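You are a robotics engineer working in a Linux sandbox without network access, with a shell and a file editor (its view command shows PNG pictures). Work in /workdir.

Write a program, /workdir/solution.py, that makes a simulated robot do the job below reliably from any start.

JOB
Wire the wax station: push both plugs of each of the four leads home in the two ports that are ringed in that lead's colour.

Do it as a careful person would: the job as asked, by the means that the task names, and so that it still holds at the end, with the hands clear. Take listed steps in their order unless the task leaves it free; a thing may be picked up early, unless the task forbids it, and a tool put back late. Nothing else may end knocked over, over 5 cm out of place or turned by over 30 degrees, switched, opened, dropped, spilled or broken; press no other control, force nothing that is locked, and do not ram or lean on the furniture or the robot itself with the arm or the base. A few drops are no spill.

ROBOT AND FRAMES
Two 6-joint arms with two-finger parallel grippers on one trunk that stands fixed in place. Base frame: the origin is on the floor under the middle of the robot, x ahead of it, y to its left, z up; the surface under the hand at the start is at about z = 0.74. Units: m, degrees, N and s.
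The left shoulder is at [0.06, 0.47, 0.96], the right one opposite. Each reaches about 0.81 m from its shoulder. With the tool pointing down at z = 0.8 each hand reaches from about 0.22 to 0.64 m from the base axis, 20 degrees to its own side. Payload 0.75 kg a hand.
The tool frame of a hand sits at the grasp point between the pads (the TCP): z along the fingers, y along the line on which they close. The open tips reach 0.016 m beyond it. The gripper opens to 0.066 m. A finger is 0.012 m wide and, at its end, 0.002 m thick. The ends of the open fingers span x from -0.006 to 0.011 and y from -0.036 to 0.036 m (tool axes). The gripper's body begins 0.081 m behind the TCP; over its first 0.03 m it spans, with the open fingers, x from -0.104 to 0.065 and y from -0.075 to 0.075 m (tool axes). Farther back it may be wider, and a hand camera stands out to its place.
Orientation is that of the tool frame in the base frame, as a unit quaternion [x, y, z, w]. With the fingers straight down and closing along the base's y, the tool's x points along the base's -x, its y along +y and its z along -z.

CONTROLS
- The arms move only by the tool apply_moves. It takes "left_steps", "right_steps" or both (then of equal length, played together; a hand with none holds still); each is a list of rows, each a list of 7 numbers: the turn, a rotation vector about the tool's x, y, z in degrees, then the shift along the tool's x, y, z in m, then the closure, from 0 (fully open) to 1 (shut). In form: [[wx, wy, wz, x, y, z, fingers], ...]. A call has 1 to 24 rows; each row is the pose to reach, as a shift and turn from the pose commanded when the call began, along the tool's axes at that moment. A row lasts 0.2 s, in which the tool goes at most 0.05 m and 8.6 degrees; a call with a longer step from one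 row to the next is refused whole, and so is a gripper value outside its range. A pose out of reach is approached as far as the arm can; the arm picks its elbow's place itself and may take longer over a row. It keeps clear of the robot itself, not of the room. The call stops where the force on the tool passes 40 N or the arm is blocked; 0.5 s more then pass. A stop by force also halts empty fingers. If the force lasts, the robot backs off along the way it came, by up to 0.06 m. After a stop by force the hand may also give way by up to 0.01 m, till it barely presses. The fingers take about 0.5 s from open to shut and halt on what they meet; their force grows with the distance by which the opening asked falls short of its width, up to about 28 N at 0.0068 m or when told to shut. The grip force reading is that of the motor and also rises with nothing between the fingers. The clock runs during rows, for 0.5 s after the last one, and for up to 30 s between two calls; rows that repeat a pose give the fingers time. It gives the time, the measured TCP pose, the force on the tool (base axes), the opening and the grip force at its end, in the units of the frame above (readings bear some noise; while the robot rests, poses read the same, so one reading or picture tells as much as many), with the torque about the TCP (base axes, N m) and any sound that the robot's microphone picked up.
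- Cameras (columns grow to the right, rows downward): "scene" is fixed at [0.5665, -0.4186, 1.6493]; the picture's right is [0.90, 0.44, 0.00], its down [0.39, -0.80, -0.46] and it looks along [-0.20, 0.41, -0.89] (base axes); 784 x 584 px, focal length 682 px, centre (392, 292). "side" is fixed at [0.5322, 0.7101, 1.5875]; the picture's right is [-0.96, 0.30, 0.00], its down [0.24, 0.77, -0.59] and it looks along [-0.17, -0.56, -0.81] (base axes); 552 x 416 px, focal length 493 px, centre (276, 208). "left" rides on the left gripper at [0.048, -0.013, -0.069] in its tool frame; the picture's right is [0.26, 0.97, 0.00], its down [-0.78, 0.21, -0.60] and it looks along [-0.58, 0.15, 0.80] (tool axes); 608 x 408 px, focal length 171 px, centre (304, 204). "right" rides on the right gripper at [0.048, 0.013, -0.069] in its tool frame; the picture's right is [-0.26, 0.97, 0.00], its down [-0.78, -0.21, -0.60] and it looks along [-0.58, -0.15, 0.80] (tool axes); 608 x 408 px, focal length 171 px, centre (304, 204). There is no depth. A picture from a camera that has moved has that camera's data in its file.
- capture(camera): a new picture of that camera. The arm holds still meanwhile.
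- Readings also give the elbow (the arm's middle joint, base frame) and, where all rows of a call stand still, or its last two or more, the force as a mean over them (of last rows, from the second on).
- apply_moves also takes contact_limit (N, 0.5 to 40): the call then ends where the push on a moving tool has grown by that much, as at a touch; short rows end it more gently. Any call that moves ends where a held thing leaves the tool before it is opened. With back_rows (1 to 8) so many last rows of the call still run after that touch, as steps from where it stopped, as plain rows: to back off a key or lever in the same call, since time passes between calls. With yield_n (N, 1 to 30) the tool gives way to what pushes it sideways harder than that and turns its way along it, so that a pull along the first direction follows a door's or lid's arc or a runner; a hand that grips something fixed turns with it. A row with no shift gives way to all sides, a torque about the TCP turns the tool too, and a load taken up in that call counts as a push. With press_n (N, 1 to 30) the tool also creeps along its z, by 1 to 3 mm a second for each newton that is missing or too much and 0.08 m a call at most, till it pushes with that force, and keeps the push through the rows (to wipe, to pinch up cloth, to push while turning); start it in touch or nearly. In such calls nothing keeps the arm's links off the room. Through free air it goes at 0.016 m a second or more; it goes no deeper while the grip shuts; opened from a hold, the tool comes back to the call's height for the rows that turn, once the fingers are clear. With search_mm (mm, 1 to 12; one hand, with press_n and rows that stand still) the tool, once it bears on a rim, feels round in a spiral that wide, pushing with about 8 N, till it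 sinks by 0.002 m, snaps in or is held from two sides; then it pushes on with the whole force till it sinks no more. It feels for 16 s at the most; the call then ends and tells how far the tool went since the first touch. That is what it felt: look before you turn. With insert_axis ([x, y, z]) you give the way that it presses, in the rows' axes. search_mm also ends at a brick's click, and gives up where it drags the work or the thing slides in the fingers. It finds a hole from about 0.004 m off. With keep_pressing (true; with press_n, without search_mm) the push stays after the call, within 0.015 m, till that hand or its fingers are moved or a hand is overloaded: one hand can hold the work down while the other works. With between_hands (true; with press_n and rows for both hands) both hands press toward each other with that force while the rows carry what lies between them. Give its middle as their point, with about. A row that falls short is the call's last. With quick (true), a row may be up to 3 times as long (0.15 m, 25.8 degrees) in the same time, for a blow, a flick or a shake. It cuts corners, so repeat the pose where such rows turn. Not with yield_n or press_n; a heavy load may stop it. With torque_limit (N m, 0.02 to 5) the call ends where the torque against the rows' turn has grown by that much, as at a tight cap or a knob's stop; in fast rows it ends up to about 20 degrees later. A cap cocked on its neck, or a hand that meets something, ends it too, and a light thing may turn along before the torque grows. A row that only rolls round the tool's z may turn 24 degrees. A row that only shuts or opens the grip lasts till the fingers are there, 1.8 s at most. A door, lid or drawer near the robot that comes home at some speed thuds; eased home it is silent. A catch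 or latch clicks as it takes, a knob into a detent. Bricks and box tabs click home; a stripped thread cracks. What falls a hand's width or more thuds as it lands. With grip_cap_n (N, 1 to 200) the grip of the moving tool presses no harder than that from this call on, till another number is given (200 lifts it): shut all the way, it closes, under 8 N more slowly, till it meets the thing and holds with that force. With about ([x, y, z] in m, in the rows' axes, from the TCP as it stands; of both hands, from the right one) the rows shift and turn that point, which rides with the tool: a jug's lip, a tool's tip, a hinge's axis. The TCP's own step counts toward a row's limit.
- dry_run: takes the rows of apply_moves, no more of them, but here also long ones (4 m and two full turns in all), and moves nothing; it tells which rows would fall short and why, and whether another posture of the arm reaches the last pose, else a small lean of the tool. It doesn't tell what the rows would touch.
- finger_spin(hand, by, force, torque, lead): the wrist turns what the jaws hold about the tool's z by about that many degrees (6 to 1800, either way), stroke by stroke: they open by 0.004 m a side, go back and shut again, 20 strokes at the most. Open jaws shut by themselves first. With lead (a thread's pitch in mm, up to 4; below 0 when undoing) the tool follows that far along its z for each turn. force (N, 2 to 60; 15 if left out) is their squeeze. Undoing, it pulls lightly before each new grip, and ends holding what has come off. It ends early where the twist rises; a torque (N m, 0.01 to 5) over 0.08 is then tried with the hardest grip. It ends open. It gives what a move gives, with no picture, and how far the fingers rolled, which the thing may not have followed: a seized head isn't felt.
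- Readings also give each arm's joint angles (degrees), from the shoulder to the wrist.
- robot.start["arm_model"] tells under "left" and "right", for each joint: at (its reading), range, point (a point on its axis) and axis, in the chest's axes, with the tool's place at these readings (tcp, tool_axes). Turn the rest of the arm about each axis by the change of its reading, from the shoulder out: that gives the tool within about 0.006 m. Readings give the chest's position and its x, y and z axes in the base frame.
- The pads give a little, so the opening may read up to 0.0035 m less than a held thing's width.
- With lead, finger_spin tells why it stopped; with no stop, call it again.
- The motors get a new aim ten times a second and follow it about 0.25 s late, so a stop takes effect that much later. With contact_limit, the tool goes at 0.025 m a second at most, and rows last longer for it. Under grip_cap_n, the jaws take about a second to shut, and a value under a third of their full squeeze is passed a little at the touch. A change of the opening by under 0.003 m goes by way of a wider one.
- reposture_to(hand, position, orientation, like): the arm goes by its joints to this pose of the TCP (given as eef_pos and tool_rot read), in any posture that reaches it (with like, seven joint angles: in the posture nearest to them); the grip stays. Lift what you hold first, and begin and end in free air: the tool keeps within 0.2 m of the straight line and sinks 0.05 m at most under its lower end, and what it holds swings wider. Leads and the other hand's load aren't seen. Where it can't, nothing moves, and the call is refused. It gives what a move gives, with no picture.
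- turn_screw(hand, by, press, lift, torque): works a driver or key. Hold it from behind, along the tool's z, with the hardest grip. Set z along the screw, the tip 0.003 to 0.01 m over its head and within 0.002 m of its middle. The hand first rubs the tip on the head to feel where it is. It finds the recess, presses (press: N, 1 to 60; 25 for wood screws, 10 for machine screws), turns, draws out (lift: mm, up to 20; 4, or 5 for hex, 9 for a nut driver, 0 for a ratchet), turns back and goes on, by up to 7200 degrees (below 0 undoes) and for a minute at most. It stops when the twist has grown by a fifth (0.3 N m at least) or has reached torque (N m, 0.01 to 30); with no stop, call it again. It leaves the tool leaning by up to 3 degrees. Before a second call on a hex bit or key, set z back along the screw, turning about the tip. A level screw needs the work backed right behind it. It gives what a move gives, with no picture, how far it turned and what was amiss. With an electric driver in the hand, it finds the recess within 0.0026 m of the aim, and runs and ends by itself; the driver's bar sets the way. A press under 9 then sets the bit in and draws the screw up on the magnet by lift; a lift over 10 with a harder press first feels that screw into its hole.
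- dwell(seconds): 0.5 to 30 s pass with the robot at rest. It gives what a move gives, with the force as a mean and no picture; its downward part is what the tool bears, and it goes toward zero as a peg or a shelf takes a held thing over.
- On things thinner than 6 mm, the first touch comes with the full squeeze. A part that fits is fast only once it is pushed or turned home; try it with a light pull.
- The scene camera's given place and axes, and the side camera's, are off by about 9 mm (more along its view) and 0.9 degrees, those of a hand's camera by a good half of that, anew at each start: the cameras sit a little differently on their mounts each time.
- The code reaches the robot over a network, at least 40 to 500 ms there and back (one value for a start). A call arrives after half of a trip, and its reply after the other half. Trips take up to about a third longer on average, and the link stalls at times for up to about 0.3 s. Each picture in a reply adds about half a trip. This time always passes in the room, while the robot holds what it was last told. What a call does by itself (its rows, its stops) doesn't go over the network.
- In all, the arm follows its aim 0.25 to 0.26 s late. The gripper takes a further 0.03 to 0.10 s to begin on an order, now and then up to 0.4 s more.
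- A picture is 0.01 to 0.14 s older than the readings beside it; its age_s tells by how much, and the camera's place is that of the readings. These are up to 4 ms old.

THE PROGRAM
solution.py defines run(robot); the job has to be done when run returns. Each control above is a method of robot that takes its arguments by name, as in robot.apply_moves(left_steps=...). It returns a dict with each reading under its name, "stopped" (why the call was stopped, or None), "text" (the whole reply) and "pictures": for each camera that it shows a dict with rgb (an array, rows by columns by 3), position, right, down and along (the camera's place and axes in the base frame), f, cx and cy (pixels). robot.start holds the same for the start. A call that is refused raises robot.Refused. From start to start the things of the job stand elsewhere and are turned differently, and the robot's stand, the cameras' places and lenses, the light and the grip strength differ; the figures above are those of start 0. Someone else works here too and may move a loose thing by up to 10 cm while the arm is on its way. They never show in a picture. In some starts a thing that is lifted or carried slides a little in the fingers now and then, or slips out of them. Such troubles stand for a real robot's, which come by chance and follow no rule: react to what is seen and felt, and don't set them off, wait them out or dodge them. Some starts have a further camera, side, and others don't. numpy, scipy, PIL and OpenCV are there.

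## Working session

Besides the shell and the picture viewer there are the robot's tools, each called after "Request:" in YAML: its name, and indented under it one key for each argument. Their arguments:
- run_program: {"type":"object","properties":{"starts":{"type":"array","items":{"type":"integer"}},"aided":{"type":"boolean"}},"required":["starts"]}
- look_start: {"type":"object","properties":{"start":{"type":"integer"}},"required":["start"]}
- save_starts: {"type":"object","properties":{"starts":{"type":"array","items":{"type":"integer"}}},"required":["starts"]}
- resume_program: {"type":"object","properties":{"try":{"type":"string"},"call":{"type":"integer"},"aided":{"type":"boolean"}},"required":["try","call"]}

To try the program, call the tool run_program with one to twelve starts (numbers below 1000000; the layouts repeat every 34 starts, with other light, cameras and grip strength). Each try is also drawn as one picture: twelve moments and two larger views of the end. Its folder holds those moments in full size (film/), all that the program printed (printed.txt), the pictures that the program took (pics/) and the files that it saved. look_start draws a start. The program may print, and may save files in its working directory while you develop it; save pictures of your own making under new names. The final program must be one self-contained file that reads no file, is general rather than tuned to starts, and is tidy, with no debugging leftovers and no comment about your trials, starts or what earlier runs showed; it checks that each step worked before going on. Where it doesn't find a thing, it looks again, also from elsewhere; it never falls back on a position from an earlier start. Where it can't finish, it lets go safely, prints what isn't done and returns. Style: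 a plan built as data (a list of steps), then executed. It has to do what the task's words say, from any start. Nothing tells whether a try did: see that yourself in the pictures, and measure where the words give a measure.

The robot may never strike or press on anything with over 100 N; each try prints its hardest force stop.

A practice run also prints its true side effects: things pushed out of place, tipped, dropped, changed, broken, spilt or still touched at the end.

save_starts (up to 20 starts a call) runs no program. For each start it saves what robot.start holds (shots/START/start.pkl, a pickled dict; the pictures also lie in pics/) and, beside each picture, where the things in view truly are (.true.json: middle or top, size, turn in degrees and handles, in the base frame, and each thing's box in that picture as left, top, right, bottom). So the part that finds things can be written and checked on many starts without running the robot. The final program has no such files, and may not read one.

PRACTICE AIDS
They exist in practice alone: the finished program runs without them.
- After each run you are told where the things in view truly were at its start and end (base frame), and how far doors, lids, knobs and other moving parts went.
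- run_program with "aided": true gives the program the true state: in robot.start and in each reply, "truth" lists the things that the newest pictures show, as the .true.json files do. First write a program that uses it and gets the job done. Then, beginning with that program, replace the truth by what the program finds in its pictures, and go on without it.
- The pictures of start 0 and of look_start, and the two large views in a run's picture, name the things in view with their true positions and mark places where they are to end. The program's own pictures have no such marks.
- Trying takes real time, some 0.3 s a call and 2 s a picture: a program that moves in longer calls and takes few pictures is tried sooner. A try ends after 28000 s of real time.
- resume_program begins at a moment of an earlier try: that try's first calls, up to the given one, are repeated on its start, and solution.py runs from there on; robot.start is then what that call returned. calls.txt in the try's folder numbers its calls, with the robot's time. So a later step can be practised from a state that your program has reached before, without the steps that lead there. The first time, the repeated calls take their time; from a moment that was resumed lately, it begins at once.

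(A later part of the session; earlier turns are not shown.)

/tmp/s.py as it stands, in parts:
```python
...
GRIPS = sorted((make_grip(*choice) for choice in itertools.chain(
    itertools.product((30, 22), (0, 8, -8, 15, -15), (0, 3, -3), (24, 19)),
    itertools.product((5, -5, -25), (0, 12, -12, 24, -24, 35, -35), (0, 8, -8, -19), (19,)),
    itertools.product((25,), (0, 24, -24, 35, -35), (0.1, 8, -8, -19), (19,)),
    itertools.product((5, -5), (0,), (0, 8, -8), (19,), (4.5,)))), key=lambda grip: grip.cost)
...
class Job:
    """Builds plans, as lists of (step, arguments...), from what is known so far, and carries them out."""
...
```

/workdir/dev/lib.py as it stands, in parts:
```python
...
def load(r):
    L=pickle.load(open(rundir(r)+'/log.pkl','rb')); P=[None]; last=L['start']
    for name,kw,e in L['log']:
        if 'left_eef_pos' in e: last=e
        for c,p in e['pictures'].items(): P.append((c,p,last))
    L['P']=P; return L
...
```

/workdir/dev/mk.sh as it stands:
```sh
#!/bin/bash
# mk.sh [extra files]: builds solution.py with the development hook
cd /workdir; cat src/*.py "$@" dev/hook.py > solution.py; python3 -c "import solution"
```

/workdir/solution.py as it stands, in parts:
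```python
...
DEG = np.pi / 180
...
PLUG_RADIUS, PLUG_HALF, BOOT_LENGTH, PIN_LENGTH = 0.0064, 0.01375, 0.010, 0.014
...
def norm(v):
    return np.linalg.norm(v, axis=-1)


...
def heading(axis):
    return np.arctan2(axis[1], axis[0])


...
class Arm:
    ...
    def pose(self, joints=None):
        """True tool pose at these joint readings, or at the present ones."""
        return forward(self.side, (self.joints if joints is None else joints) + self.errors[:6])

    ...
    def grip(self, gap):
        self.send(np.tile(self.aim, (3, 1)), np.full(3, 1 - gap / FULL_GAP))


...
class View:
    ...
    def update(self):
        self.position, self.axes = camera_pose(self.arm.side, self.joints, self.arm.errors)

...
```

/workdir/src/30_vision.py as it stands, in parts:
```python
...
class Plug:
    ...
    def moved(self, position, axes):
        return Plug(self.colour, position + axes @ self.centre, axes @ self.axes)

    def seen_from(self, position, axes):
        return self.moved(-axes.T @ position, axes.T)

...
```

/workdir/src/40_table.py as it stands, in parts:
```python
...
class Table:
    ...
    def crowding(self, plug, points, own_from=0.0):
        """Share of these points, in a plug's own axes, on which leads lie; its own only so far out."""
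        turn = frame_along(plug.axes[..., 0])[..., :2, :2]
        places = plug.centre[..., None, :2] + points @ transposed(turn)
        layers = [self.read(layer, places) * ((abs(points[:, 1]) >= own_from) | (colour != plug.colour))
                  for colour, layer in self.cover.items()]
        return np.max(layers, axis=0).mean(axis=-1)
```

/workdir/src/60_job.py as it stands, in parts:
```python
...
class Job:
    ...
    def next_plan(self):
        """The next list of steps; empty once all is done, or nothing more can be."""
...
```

```bash
cd /workdir; cat > dev/hook.py <<'EOF'


# ================================================================ development only
import builtins, pickle, time, traceback, io, zlib, glob
np.set_printoptions(precision=1, suppress=True, linewidth=200)
DEV = dict(log=[], pics=0, t=0.0, snaps={}, fits=[], views={})
RESUME = None
def dbg(*a):
    with open('dbg.txt', 'a') as f: builtins.print(f"[{len(DEV['log'])} t={DEV['t']:.0f} p={DEV['pics']}]", *a, file=f)
def print(*a): builtins.print(*a); dbg('**', *a)
class Recorder:
    def __init__(s, robot): s._r = robot; s.start = robot.start; s.Refused = robot.Refused; DEV['robot'] = s
    def __getattr__(s, name):
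        def call(**kw):
            r = getattr(s._r, name)(**kw); e = dict(r); e['pictures'] = {}
            for c, p in r['pictures'].items():
                DEV['pics'] += 1; e['pictures'][c] = dict(p, rgb=cv2.imencode('.png', p['rgb'], [cv2.IMWRITE_PNG_COMPRESSION, 1])[1])
            DEV['t'] = r.get('t', DEV['t']); DEV['log'].append((name, kw, e))
            if name == 'apply_moves': DEV['last'] = r
            if r['stopped']: dbg('STOP', r['stopped'])
            if r.get('heard'): dbg('HEARD', r['heard'])
            x = [l for l in r['text'].split('\n') if l and not l.startswith(('left', 'right', 'chest', 't:', 'heard'))]
            if x and name == 'apply_moves': dbg('TEXT', x)
            return r
        return call
class _P(pickle.Pickler):
    def persistent_id(s, o):
        if isinstance(o, type) and o in (Job, Arm, Row, Table, Plug, Port, Sighting, Grip, Move, View): return ('cls', o.__name__)
        if isinstance(o, Recorder): return ('robot', 0)
        if isinstance(o, Grip) and o in GRIPS: return ('grip', GRIPS.index(o))
class _U(pickle.Unpickler):
    def persistent_load(s, p): return globals()[p[1]] if p[0] == 'cls' else DEV.get('robot') if p[0] == 'robot' else GRIPS[p[1] % len(GRIPS)]
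def thaw(b): return _U(io.BytesIO(zlib.decompress(b))).load()
def wrap(owner, name, after=None, before=None):
    f = globals()[name] if owner is None else getattr(owner, name)
    def g(*a, **k):
        if before: before(*a, **k)
        r = f(*a, **k)
        if after: after(r, *a, **k)
        return r
    g.__name__ = name
    globals().__setitem__(name, g) if owner is None else setattr(owner, name, g)
mm = lambda v: np.asarray(v) * 1000
def desc(p): return f"{p.colour[0]}{np.round(mm(p.centre)).astype(int).tolist()}{heading(p.axes[:, 0]) / DEG:.0f}{'' if p.fresh else '?'}"
def _snap(job):
    if RESUME and not DEV.get('resumed'):
        DEV['resumed'] = True; old = thaw(pickle.load(open(glob.glob(f'/workdir/runs/{RESUME[0]}*')[0] + '/log.pkl', 'rb'))['snaps'][RESUME[1]]); job.__dict__.update(old.__dict__)
    v, job.views = job.views, []; b = io.BytesIO(); _P(b).dump(job); job.views = v; DEV['snaps'][len(DEV['log'])] = zlib.compress(b.getvalue(), 1); DEV['job'] = job
wrap(Job, 'next_plan', lambda r, job: dbg('PLAN', *dict.fromkeys(s[0].__name__ for s in r), '|', *map(desc, job.table.plugs)), _snap)
wrap(Job, 'begin', None, lambda job, m: dbg(f"MOVE cost {m.cost:.2f}", desc(m.plug), f"port y {m.port.position[1]:.3f} hold", mm(m.grip.hold.centre), f"tilt {np.arcsin(m.grip.hold.axes[2, 0]) / DEG:.0f} roll {m.grip.roll / DEG:.0f} gap {m.grip.gap} seat", m.roll if m.roll is None else round(m.roll / DEG), 'tail', m.tail and desc(m.tail), 'crowd %.2f' % job.table.crowding(m.plug, m.grip.footprint, 0.0095)))
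def _cal(r, job):
    for p in job.row.ports: dbg(p.colour, mm(p.position), '%.1f' % (heading(p.axis) / DEG), len(p.sightings))
    for a in job.arms.values(): dbg(a.errors[:6] / DEG, mm(a.errors[6:9]), a.errors[9:] / DEG)
wrap(Job, 'calibrate', _cal)
wrap(Arm, 'look', lambda v, arm: DEV['views'].__setitem__(DEV['pics'], (arm.side, arm.errors.copy())))
def _fit(r, view, guess, spread, clear, starts=(0,), **k):
    DEV['fits'].append(dict(pic=DEV['pics'], colour=guess.colour, guess=(guess.centre, guess.axes), fit=(r[0].centre, r[0].axes), share=r[1], multi=len(starts) > 1))
    if len(starts) > 1: d = r[0].seen_from(guess.centre, guess.axes); dbg('  fit', mm(d.centre), f"pitch {np.arcsin(d.axes[2, 0]) / DEG:.1f} yaw {heading(d.axes[:, 0]) / DEG:.1f} share {r[1]:.2f}")
wrap(None, 'fit_plug', _fit)
wrap(None, 'ring_offset', lambda r, *a: dbg('  ring', mm(r)))
wrap(Arm, 'settle', lambda r, arm, p, R, *a, **k: dbg('  settled', mm(arm.pose()[0] - p), 'sag', arm.sag / DEG, 'q', np.round(arm.joints / DEG)))
def _adv(r, arm, p, R, on, force=0, **k):
    port = min(DEV['job'].row.ports, key=lambda q: norm(q.position - p)); F = DEV['last'][arm.name + '_force']
    if arm.hold is not None and abs(on[2]) < 0.1: h = arm.hold.moved(*arm.pose()); dbg('  feed', force * np.sign(on[0]), mm(h.centre + PLUG_HALF * h.axes[:, 0] - port.position), 'F', F)
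    else: dbg('  down', mm(arm.pose()[0] - p), 'F', F)
wrap(Arm, 'advance', _adv)
wrap(Arm, 'grip', lambda r, arm, gap: dbg('  gap %.1f' % mm(arm.gap)) if gap == 0 else 0)
wrap(Job, 'go', lambda r, job, arm, p, R, **k: dbg('  went', arm.name, np.round(mm(p)), 'off', mm(arm.pose()[0] - p)))
_run = run
def run(robot):
    t0 = time.time()
    try: _run(Recorder(robot))
    except BaseException: dbg(traceback.format_exc()); raise
    finally:
        dbg('END real %.0f cpu %.0f' % (time.time() - t0, time.process_time()))
        pickle.dump(dict(start={k: v for k, v in robot.start.items()}, **{k: DEV[k] for k in ('log', 'snaps', 'fits', 'views')}), open('log.pkl', 'wb'))
EOF
dev/mk.sh; cd /tmp; python3 - <<'EOF'
import sys,pickle,types; sys.path.insert(0,'/workdir')
import solution as S
st=pickle.load(open('/workdir/shots/0/start.pkl','rb'))
r=S.Recorder(types.SimpleNamespace(start=st,Refused=Exception)); j=S.Job(r); j.next_plan(); k=S.thaw(S.DEV['snaps'][0]); print(k.arms[1].joints,k.row.arms is k.arms)
EOF
```

```text
[-0.7  0.   1.4 -0.   1.7 -0.7] True
```

Request:
run_program:
  starts: [0]

```text
start 0: the program ran to its end; ended at 916 s after 598 calls; force stops 0; side effects: none; picture: runs/011_start0/film.png
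truly, at the start (base frame, m): green lead middle [0.321, 0.029, 0.744]; green plug middle [0.278, 0.269, 0.746], turned -179.0 degrees; green plug middle [0.398, -0.204, 0.746], turned 14.0 degrees; red lead middle [0.345, 0.239, 0.744]; red plug middle [0.336, 0.484, 0.746], turned 180.0 degrees; red plug middle [0.38, -0.003, 0.746], turned 12.0 degrees; blue lead middle [0.399, -0.028, 0.742]; blue plug middle [0.376, 0.216, 0.746], turned -178.0 degrees; blue plug middle [0.423, -0.273, 0.746], turned 7.0 degrees; yellow lead middle [0.328, 0.042, 0.742]; yellow plug middle [0.357, 0.281, 0.746], turned 8.0 degrees; yellow plug middle [0.308, -0.197, 0.746], turned 155.0 degrees
truly, at the end (base frame, m): green lead middle [0.396, -0.142, 0.766]; green plug middle [0.496, 0.022, 0.785], turned -85.0 degrees; green plug middle [0.495, -0.3, 0.786], turned 7.0 degrees; red lead middle [0.386, 0.21, 0.762]; red plug middle [0.495, 0.35, 0.786], turned 94.0 degrees; red plug middle [0.496, 0.078, 0.785], turned 90.0 degrees; blue lead middle [0.372, -0.114, 0.761]; blue plug middle [0.496, -0.034, 0.786], turned -93.0 degrees; blue plug middle [0.496, -0.17, 0.785], turned 100.0 degrees; yellow lead middle [0.371, 0.207, 0.76]; yellow plug middle [0.496, 0.29, 0.785], turned 86.0 degrees; yellow plug middle [0.498, 0.134, 0.785], turned 85.0 degrees
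Blue plug, right hand: seat it.
Green plug, left hand: seat it.
The push failed: the left arm stopped in row 3 (left hand): the arm was blocked; the commanded pose is now the measured one.
Red plug, left hand: seat it.
Blue plug, left hand: lay it.
Blue plug, left hand: seat it.
The push failed: the left arm stopped in row 3 (left hand): the arm was blocked; the commanded pose is now the measured one.
The push failed: the left arm stopped in row 3 (left hand): the arm was blocked; the commanded pose is now the measured one.
The push failed: the left arm stopped in row 3 (left hand): the arm was blocked; the commanded pose is now the measured one.
The push failed: the left arm stopped in row 3 (left hand): the arm was blocked; the commanded pose is now the measured one.
The push failed: the left arm stopped in row 3 (left hand): the arm was blocked; the commanded pose is now the measured one.
Step 'seat' failed: the plug does not go in.
Blue plug, right hand: seat it.
The push failed: the right arm stopped in row 3 (right hand): the arm was blocked; the commanded pose is now the measured one.
The push failed: the right arm stopped in row 3 (right hand): the arm was blocked; the commanded pose is now the measured one.
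The push failed: the right arm stopped in row 3 (right hand): the arm was blocked; the commanded pose is now the measured one.
Step 'seat' failed: the plug does not lie well in the fingers.
Green plug, right hand: seat it.
Blue plug, right hand: seat it.
The push failed: the right arm stopped in row 3 (right hand): the arm was blocked; the commanded pose is now the measured one.
The push failed: the right arm stopped in row 3 (right hand): the arm was blocked; the commanded pose is now the measured one.
The push failed: the right arm stopped in row 3 (right hand): the arm was blocked; the commanded pose is now the measured one.
Yellow plug, left hand: seat it.
Red plug, left hand: seat it.
Yellow plug, right hand: lay it.
Yellow plug, left hand: seat it.
Done: all eight plugs are home.
```

```bash
cd /workdir; cut -c1-210 runs/011_start0/dbg.txt | sed -n 1,230p
```

```text
[0 t=0 p=0] PLAN sight calibrate search |
[2 t=6 p=0]   went left [440. 400. 970.] off [-0.2  0.9 -5.5]
[4 t=8 p=1]   went left [360. 220. 920.] off [ 0.8 -0.1  1.2]
[6 t=12 p=2]   went left [360. 130. 830.] off [ 0.1 -1.8  0.3]
[8 t=14 p=3]   went left [360.  50. 920.] off [ 0.1 -0.6 -3.6]
[10 t=19 p=4]   went left [440. -30. 970.] off [-0.1 -2.4  1.9]
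[12 t=23 p=5]   went left [360.  50. 870.] off [-0.8  2.3  0.2]
[14 t=27 p=6]   went left [430. 130. 920.] off [-1.4  2.7  0.6]
[16 t=30 p=7]   went left [ 320.  450. 1020.] off [-3.9 -2.   0.1]
[18 t=32 p=8]   went right [ 440. -400.  970.] off [-1.2  1.1 -7.1]
[20 t=34 p=9]   went right [ 360. -220.  920.] off [2.8 3.6 2.4]
[22 t=38 p=10]   went right [ 360. -130.  830.] off [0.5 2.5 0.7]
[24 t=41 p=11]   went right [360. -50. 920.] off [-0.9 -0.6 -2.1]
[26 t=45 p=12]   went right [440.  30. 970.] off [-0.4  1.   0.4]
[28 t=49 p=13]   went right [360. -50. 870.] off [-0.3 -0.6  0. ]
[30 t=53 p=14]   went right [ 430. -130.  920.] off [-0.6 -1.8  0.8]
[32 t=56 p=15]   went right [ 320. -450. 1020.] off [-3.9 -0.5 -0.3]
[33 t=56 p=16] red [508.  354.6 787.9] 0.3 5
[33 t=56 p=16] yellow [508.5 294.7 787.9] 0.4 6
[33 t=56 p=16] yellow [509.8 138.8 787.9] 0.4 9
[33 t=56 p=16] red [510.3  82.7 787.8] 0.5 9
[33 t=56 p=16] green [510.8  26.6 787.8] 0.5 8
[33 t=56 p=16] blue [511.4 -29.5 787.8] 0.5 8
[33 t=56 p=16] blue [ 512.7 -165.6  787.6] 0.5 7
[33 t=56 p=16] green [ 514.  -295.8  787.5] 0.6 4
[33 t=56 p=16] [ 0.1 -0.4  0.1  1.1  0.8 -2.6] [-4.6 -6.5 -0.6] [-0.4 -0.   0. ]
[33 t=56 p=16] [-0.1 -0.2 -0.1  1.5 -0.8 -3. ] [-5.2  1.8  2. ] [-0.5 -0.2 -0.1]
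[33 t=56 p=16] PLAN begin hover grasp lift seat let_go inspect | y[311, -193, 749]-87 g[402, -202, 748]-73 b[427, -266, 749]-84 r[381, -1, 749]-78 r[333, 488, 749]91 y[356, 279, 749]94 g[277, 270, 749]92 b[375,
[33 t=56 p=16] MOVE cost -1.81 b[427, -266, 749]-84 port y -0.166 hold [ 1.2  0.  12.8] tilt 30 roll 0 gap 0.024 seat 0 tail None crowd 0.01
[33 t=56 p=16] ** Blue plug, right hand: seat it.
[34 t=71 p=16]   went right [ 426. -261.  792.] off [ 0.3  4.6 -1.3]
[35 t=71 p=17]   fit [ 3.7 -0.4  0.4] pitch -0.4 yaw -0.6 share 0.97
[38 t=78 p=17]   settled [ 0.9  0.9 -0.2] sag [-0.4 -0.5  0.6 -0.8  0.1  0.3] q [ 41.  42.  90. -27.  70. 142.]
[39 t=80 p=17]   down [1.4 0.4 2.2] F [-4.3, -0.2, 6.7]
[40 t=81 p=17]   gap 11.5
[42 t=86 p=17]   went right [ 464. -166.  799.] off [-0.6 -7.4 -1.8]
[43 t=86 p=18]   fit [-0.2 -0.   0.7] pitch 2.0 yaw -0.3 share 0.69
[43 t=86 p=18]   ring [ 0.  -0.2  0.3]
[46 t=93 p=18]   settled [0.2 0.6 0.1] sag [-0.  -0.3  0.1 -1.3 -0.   0.9] q [ 43.  34.  98. -38.  33.  74.]
[47 t=95 p=18]   feed 0.0 [-14.6  -0.    0.8] F [-5.7, -4.6, 1.2]
[48 t=96 p=18]   feed 0.0 [-11.5  -0.8   0.6] F [-5.3, -5.0, 1.5]
[49 t=97 p=18]   feed 0.0 [-9.1  0.3  0.4] F [-6.6, -4.7, 2.5]
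[50 t=98 p=18]   feed 0.0 [-7.8  0.3  0.1] F [-9.2, -5.6, 4.1]
[51 t=99 p=18]   feed 4.0 [-7.4  0.4  0.1] F [-6.3, -1.2, 1.2]
[52 t=100 p=18]   feed 8.0 [-6.3  0.3  0.3] F [-9.4, -1.6, -1.3]
[53 t=102 p=18]   feed 12.0 [-5.9  0.4  0.3] F [-11.5, -1.4, -1.1]
[54 t=103 p=18]   feed 16.0 [-5.5  0.4  0. ] F [-14.0, -0.2, -2.3]
[55 t=104 p=18]   feed 20.0 [-2.7  0.1  0.7] F [-14.2, 0.6, -4.7]
[56 t=105 p=18] HEARD snap
[56 t=105 p=18]   feed 24.0 [-0.4  0.3  0.6] F [-22.1, -0.6, -3.9]
[57 t=106 p=18]   feed 27.0 [-0.2  0.6  0.5] F [-27.5, -3.0, -1.8]
[61 t=110 p=19]   ring [ 0.  -0.1  0.1]
[61 t=110 p=19]   fit [ 1.  -0.3  0.1] pitch -0.5 yaw 1.2 share 0.77
[61 t=110 p=19] PLAN review | y[311, -193, 749]-87? g[402, -202, 748]-73? r[381, -1, 749]-78? r[333, 488, 749]91? y[356, 279, 749]94? g[277, 270, 749]92? b[375, 220, 749]96?
[63 t=117 p=19]   went left [309. 282. 865.] off [ 3.  -2.5  0.3]
[64 t=117 p=20] PLAN begin hover grasp lift seat let_go inspect | y[356, 283, 749]96 g[275, 273, 748]92 y[311, -193, 749]-87? g[402, -202, 748]-73? r[381, -1, 749]-78? r[333, 488, 749]91? b[375, 220, 749]96?
[64 t=117 p=20] MOVE cost 0.13 g[275, 273, 748]92 port y 0.027 hold [ 1.2  0.  12.8] tilt 30 roll 0 gap 0.024 seat -10 tail None crowd 0.00
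[64 t=117 p=20] ** Green plug, left hand: seat it.
[65 t=124 p=20]   went left [275. 267. 792.] off [3.1 0.1 1.4]
[66 t=124 p=21]   fit [ 0.2 -0.1 -0.4] pitch -1.1 yaw 0.1 share 0.96
[68 t=128 p=21]   settled [ 0.6 -0.3  0.1] sag [-0.1 -0.4  0.7 -0.6 -0.   0.3] q [ -54.   30.  115.   18.   61. -156.]
[69 t=130 p=21]   down [0.5 0.  3.3] F [-4.3, 4.1, 10.5]
[70 t=131 p=21]   gap 11.6
[72 t=137 p=21]   went left [462.  28. 799.] off [ 0.5  2.2 -4.4]
[73 t=137 p=22]   fit [-0.3 -0.2 -0.3] pitch 1.5 yaw 0.6 share 0.66
[73 t=137 p=22]   ring [0. 0. 0.]
[75 t=141 p=22]   settled [-1.3 -0.4  0. ] sag [-0.1 -0.7  0.7 -0.  -1.  -0.3] q [-53.  47.  73.  27.  37. -71.]
[76 t=143 p=22]   feed 0.0 [-14.5   0.3  -1.8] F [-4.8, 6.7, 2.9]
[77 t=144 p=22]   feed 0.0 [-12.1  -0.8  -1.2] F [-6.2, 7.7, 0.4]
[78 t=145 p=22]   feed 0.0 [-8.  -0.4 -0.3] F [-5.3, 6.4, 2.6]
[79 t=146 p=22]   feed 0.0 [-7.7 -0.8 -0.4] F [-7.8, 8.0, 4.1]
[80 t=147 p=22]   feed 4.0 [-6.1 -0.9  0.3] F [-1.8, -2.4, 2.4]
[81 t=148 p=22]   feed 8.0 [-5.8 -0.7  0.4] F [-11.3, 6.1, 0.2]
[82 t=150 p=22]   feed 12.0 [-4.6 -0.7  0.3] F [-14.7, 6.4, -0.7]
[83 t=151 p=22]   feed 16.0 [-3.9 -0.3  0.4] F [-17.5, 4.7, -1.3]
[84 t=152 p=22]   feed 20.0 [-1.1 -0.1  1. ] F [-16.7, 1.6, -3.5]
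[85 t=153 p=22] HEARD snap
[85 t=153 p=22]   feed 24.0 [1.1 0.2 1.1] F [-24.6, 3.3, -2.5]
[86 t=154 p=22] STOP stopped in row 3 (left hand): the arm was blocked; the commanded pose is now the measured one
[86 t=154 p=22] TEXT ['stops so far: 1', 'stopped in row 3 (left hand): the arm was blocked; the commanded pose is now the measured one']
[86 t=154 p=22] ** The push failed: the left arm stopped in row 3 (left hand): the arm was blocked; the commanded pose is now the measured one.
[87 t=155 p=22] TEXT ['stops so far: 1']
[87 t=155 p=22]   feed -0.0 [ 0.4 -0.3  1. ] F [12.9, -12.0, -7.1]
[88 t=157 p=22] TEXT ['stops so far: 1']
[88 t=157 p=22]   feed -0.0 [-1.5 -0.2  0.9] F [13.5, -12.9, -8.6]
[89 t=158 p=22] HEARD pop
[89 t=158 p=22] TEXT ['stops so far: 1']
[89 t=158 p=22]   feed -6.0 [-26.  -13.4  -2.1] F [3.6, -6.0, -2.2]
[90 t=159 p=22] TEXT ['stops so far: 1']
[90 t=159 p=22]   went left [462.  28. 800.] off [-1.8  3.5 -3.9]
[91 t=159 p=23]   fit [-0.4 -0.2 -0.4] pitch 1.4 yaw 0.5 share 0.64
[91 t=159 p=23]   ring [0. 0. 0.]
[92 t=162 p=23] TEXT ['stops so far: 1']
[93 t=164 p=23] TEXT ['stops so far: 1']
[93 t=164 p=23]   settled [0.6 0.7 0.1] sag [-0.2  0.1 -0.3  0.2 -0.  -0.4] q [-52.  47.  73.  27.  37. -71.]
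[94 t=165 p=23] TEXT ['stops so far: 1']
[94 t=165 p=23]   feed 0.0 [-14.1  -0.9   1.5] F [-5.9, 7.7, 1.3]
[95 t=166 p=23] TEXT ['stops so far: 1']
[95 t=166 p=23]   feed 0.0 [-11.1  -1.2   1. ] F [-2.4, 1.9, 0.8]
[96 t=168 p=23] TEXT ['stops so far: 1']
[96 t=168 p=23]   feed 0.0 [-9.1 -0.5  0.7] F [-5.2, 6.3, 2.8]
[97 t=169 p=23] TEXT ['stops so far: 1']
[97 t=169 p=23]   feed 0.0 [-7.4 -0.6  0.9] F [-7.5, 7.8, 3.5]
[98 t=170 p=23] TEXT ['stops so far: 1']
[98 t=170 p=23]   feed 4.0 [-6.6 -0.4  1. ] F [-4.3, 1.2, 0.7]
[99 t=171 p=23] TEXT ['stops so far: 1']
[99 t=171 p=23]   feed 8.0 [-6.4 -0.2  1.1] F [-10.1, 4.5, -0.3]
[100 t=172 p=23] TEXT ['stops so far: 1']
[100 t=172 p=23]   feed 12.0 [-4.8 -0.4  1. ] F [-10.4, 0.4, -2.6]
[101 t=173 p=23] TEXT ['stops so far: 1']
[101 t=173 p=23]   feed 16.0 [-4.4 -0.3  1. ] F [-15.9, 4.2, -3.2]
[102 t=175 p=23] HEARD snap
[102 t=175 p=23] TEXT ['stops so far: 1']
[102 t=175 p=23]   feed 20.0 [-0.7 -0.1  1.4] F [-16.1, 1.6, -3.2]
[103 t=176 p=23] TEXT ['stops so far: 1']
[103 t=176 p=23]   feed 23.0 [0.7 0.1 1.1] F [-24.8, 6.7, -0.5]
[104 t=177 p=23] TEXT ['stops so far: 1']
[105 t=178 p=23] TEXT ['stops so far: 1']
[106 t=180 p=23] TEXT ['stops so far: 1']
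[107 t=180 p=24]   ring [ 0.  -0.2  0.1]
[107 t=180 p=24]   fit [ 0.9 -0.   0.1] pitch -0.2 yaw -0.1 share 0.66
[107 t=180 p=24] PLAN review | y[356, 283, 749]96? y[311, -193, 749]-87? g[402, -202, 748]-73? r[381, -1, 749]-78? r[333, 488, 749]91? b[375, 220, 749]96?
[108 t=185 p=24] TEXT ['stops so far: 1']
[108 t=185 p=24]   went left [365. 500. 865.] off [ 2.3 -3.4  0.2]
[109 t=185 p=25] PLAN begin hover grasp lift seat let_go inspect | r[333, 488, 748]91 y[356, 284, 750]95 y[311, -193, 749]-87? g[402, -202, 748]-73? r[381, -1, 749]-78? b[375, 220, 749]96?
[109 t=185 p=25] MOVE cost 0.07 r[333, 488, 748]91 port y 0.355 hold [ 1.2  0.  12.8] tilt 30 roll 0 gap 0.024 seat 15 tail None crowd 0.00
[109 t=185 p=25] ** Red plug, left hand: seat it.
[110 t=191 p=25] TEXT ['stops so far: 1']
[110 t=191 p=25]   went left [333. 482. 792.] off [ 3.5 -3.6 -3.8]
[111 t=191 p=26]   fit [-0.1 -0.2 -0.4] pitch -0.9 yaw 0.2 share 0.98
[112 t=194 p=26] TEXT ['stops so far: 1']
[113 t=196 p=26] TEXT ['stops so far: 1']
[114 t=198 p=26] TEXT ['stops so far: 1']
[114 t=198 p=26]   settled [-0.2  1.   0.8] sag [ 0.1 -0.4  0.5  0.6  1.2 -0.6] q [ -17.   21.  134.   41.   44. -142.]
[115 t=199 p=26] TEXT ['stops so far: 1']
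[115 t=199 p=26]   down [1.9 0.5 3.1] F [-6.1, -1.2, 14.6]
[116 t=201 p=26] TEXT ['stops so far: 1']
[116 t=201 p=26]   gap 11.7
[117 t=203 p=26] TEXT ['stops so far: 1']
[118 t=207 p=26] TEXT ['stops so far: 1']
[118 t=207 p=26]   went left [459. 351. 799.] off [-0.8  1.9 -0.3]
[119 t=207 p=27]   fit [-0.8 -0.1 -0.3] pitch 2.2 yaw 0.7 share 0.80
[119 t=207 p=27]   ring [0. 0. 0.]
[120 t=209 p=27] TEXT ['stops so far: 1']
[121 t=212 p=27] TEXT ['stops so far: 1']
[121 t=212 p=27]   settled [-0.2  0.5 -0.2] sag [-0.2 -0.2  0.2  1.   0.8 -0.8] q [-27.  24. 119.  55.  29. -69.]
[122 t=213 p=27] TEXT ['stops so far: 1']
[122 t=213 p=27]   feed 0.0 [-14.7   1.   -0.6] F [-5.2, 1.4, 2.2]
[123 t=214 p=27] TEXT ['stops so far: 1']
[123 t=214 p=27]   feed 0.0 [-11.3   1.5   0.1] F [-4.2, 0.7, 1.2]
[124 t=215 p=27] TEXT ['stops so far: 1']
[124 t=215 p=27]   feed 0.0 [-9.1  1.3 -0.3] F [-4.7, 1.9, 0.6]
[125 t=216 p=27] TEXT ['stops so far: 1']
[125 t=216 p=27]   feed 0.0 [-8.2  1.  -1.2] F [-8.2, 0.9, 2.6]
[126 t=217 p=27] TEXT ['stops so far: 1']
[126 t=217 p=27]   feed 4.0 [-7.9  1.  -1.2] F [-6.1, -1.4, 1.7]
[127 t=218 p=27] TEXT ['stops so far: 1']
[127 t=218 p=27]   feed 8.0 [-7.1  0.  -0.4] F [-8.3, -1.6, 4.8]
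[128 t=220 p=27] TEXT ['stops so far: 1']
[128 t=220 p=27]   feed 12.0 [-5.  -0.6  0.4] F [-7.3, -1.3, -3.7]
[129 t=221 p=27] TEXT ['stops so far: 1']
[129 t=221 p=27]   feed 16.0 [-3.8 -0.7  0.4] F [-15.4, 1.4, -0.3]
[130 t=222 p=27] TEXT ['stops so far: 1']
[130 t=222 p=27]   feed 20.0 [-3.3 -0.7  0.4] F [-16.4, 0.9, -4.3]
[131 t=223 p=27] HEARD snap
[131 t=223 p=27] TEXT ['stops so far: 1']
[131 t=223 p=27]   feed 24.0 [-0.7 -0.6  1.6] F [-16.3, 0.9, -4.5]
[132 t=224 p=27] TEXT ['stops so far: 1']
[132 t=224 p=27]   feed 27.0 [ 1.  -0.8  1.7] F [-24.7, 1.7, -3.3]
[133 t=225 p=27] TEXT ['stops so far: 1']
[134 t=227 p=27] TEXT ['stops so far: 1']
[135 t=228 p=27] TEXT ['stops so far: 1']
[136 t=228 p=28]   ring [ 0.  -0.4 -0.2]
[136 t=228 p=28]   fit [1.1 0.4 0.2] pitch -0.8 yaw -1.0 share 0.59
[136 t=228 p=28] PLAN review | y[356, 284, 750]95? y[311, -193, 749]-87? g[402, -202, 748]-73? r[381, -1, 749]-78? b[375, 220, 749]96?
[137 t=232 p=28] TEXT ['stops so far: 1']
[137 t=232 p=28]   went left [413.  32. 861.] off [-2.8  5.2 -0.5]
[138 t=232 p=29] PLAN begin hover grasp lift lay_down let_go | r[381, -1, 749]-78 b[372, 222, 749]97 y[356, 284, 750]95? y[311, -193, 749]-87? g[402, -202, 748]-73?
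[138 t=232 p=29] MOVE cost 1.49 b[372, 222, 749]97 port y -0.030 hold [ 1.2  0.  14.7] tilt 5 roll 0 gap 0.019 seat None tail None crowd 0.00
[138 t=232 p=29] ** Blue plug, left hand: lay it.
[139 t=239 p=29] TEXT ['stops so far: 1']
[139 t=239 p=29]   went left [372. 222. 796.] off [ 2.  -0.2  1.5]
[140 t=239 p=30]   fit [ 0.5 -0.3  0.2] pitch -0.3 yaw 0.8 share 0.92
[141 t=241 p=30] TEXT ['stops so far: 1']
[141 t=241 p=30]   settled [-0.6  0.6 -1.4] sag [-0.2  0.3 -0.8  0.3  1.  -0.5] q [ -40.   30.  106.    3.   47. -139.]
[142 t=242 p=30] TEXT ['stops so far: 1']
[142 t=242 p=30]   down [ 2.8 -1.1  0.9] F [-4.2, 3.7, 2.0]
[143 t=244 p=30] TEXT ['stops so far: 1']
[143 t=244 p=30]   gap 11.5
[144 t=245 p=30] TEXT ['stops so far: 1']
[145 t=248 p=30] TEXT ['stops so far: 1']
[145 t=248 p=30]   went left [400. 200. 796.] off [ 2.6 -1.4  1.4]
[146 t=249 p=30] TEXT ['stops so far: 1']
[146 t=249 p=30]   down [ 4.9 -2.6  2.7] F [0.8, 0.3, 2.0]
[147 t=250 p=30] TEXT ['stops so far: 1']
[148 t=252 p=30] TEXT ['stops so far: 1']
[149 t=253 p=30] TEXT ['stops so far: 1']
[149 t=253 p=30] PLAN review | r[381, -1, 749]-78? y[356, 284, 750]95? y[311, -193, 749]-87? g[402, -202, 748]-73? b[400, 200, 749]90?
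[150 t=258 p=30] TEXT ['stops so far: 1']
[150 t=258 p=30]   went left [432. 213. 865.] off [-1.9  0.6  1. ]
[151 t=258 p=31] PLAN begin hover grasp lift seat let_go inspect | y[356, 282, 748]95 b[403, 200, 748]92 r[381, -1, 749]-78? y[311, -193, 749]-87? g[402, -202, 748]-73?
[151 t=258 p=31] MOVE cost -0.43 b[403, 200, 748]92 port y -0.030 hold [ 1.2  0.  12.8] tilt 30 roll 0 gap 0.024 seat -25 tail None crowd 0.00
[151 t=258 p=31] ** Blue plug, left hand: seat it.
[152 t=264 p=31] TEXT ['stops so far: 1']
[152 t=264 p=31]   went left [403. 195. 792.] off [ 2.  -1.4  1.5]
[153 t=264 p=32]   fit [ 0.6 -0.   0.1] pitch -0.5 yaw 0.1 share 0.96
[154 t=267 p=32] TEXT ['stops so far: 1']
[155 t=269 p=32] TEXT ['stops so far: 1']
[155 t=269 p=32]   settled [-0.1 -0.7 -0.1] sag [ 0.1  0.   0.1 -0.1  0.6  0. ] q [ -47.   48.   76.   18.   79. -144.]
[156 t=270 p=32] TEXT ['stops so far: 1']
[156 t=270 p=32]   down [ 0.1 -0.6  3.6] F [-6.8, 5.4, 8.0]
[157 t=272 p=32] TEXT ['stops so far: 1']
[157 t=272 p=32]   gap 11.4
[158 t=273 p=32] TEXT ['stops so far: 1']
[159 t=277 p=32] TEXT ['stops so far: 1']
[159 t=277 p=32]   went left [462. -25. 799.] off [-1.7  3.5 -2.6]
[160 t=277 p=33]   fit [ 0.  -0.2 -0.2] pitch 1.3 yaw 0.5 share 0.80
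[160 t=277 p=33]   ring [0. 0. 0.]
[161 t=280 p=33] TEXT ['stops so far: 1']
[162 t=282 p=33] TEXT ['stops so far: 1']
[163 t=284 p=33] TEXT ['stops so far: 1']
[163 t=284 p=33]   settled [ 0.5 -0.1 -0.3] sag [-0.3  0.2 -0.6  0.5  0.3 -0.6] q [-53.  50.  71.  21.  24. -75.]
[164 t=285 p=33] TEXT ['stops so far: 1']
[164 t=285 p=33]   feed 0.0 [-14.6  -1.2   0.2] F [-6.1, 7.9, 1.9]
[165 t=286 p=33] TEXT ['stops so far: 1']
[165 t=286 p=33]   feed 0.0 [-12.9  -0.3  -0.3] F [-5.6, 8.0, 2.2]
[166 t=288 p=33] TEXT ['stops so far: 1']
[166 t=288 p=33]   feed 0.0 [-9.2 -0.7 -0.4] F [-6.5, 6.4, 2.2]
[167 t=289 p=33] TEXT ['stops so far: 1']
[167 t=289 p=33]   feed 0.0 [-7.6 -0.9  0. ] F [-10.1, 11.1, 4.7]
```

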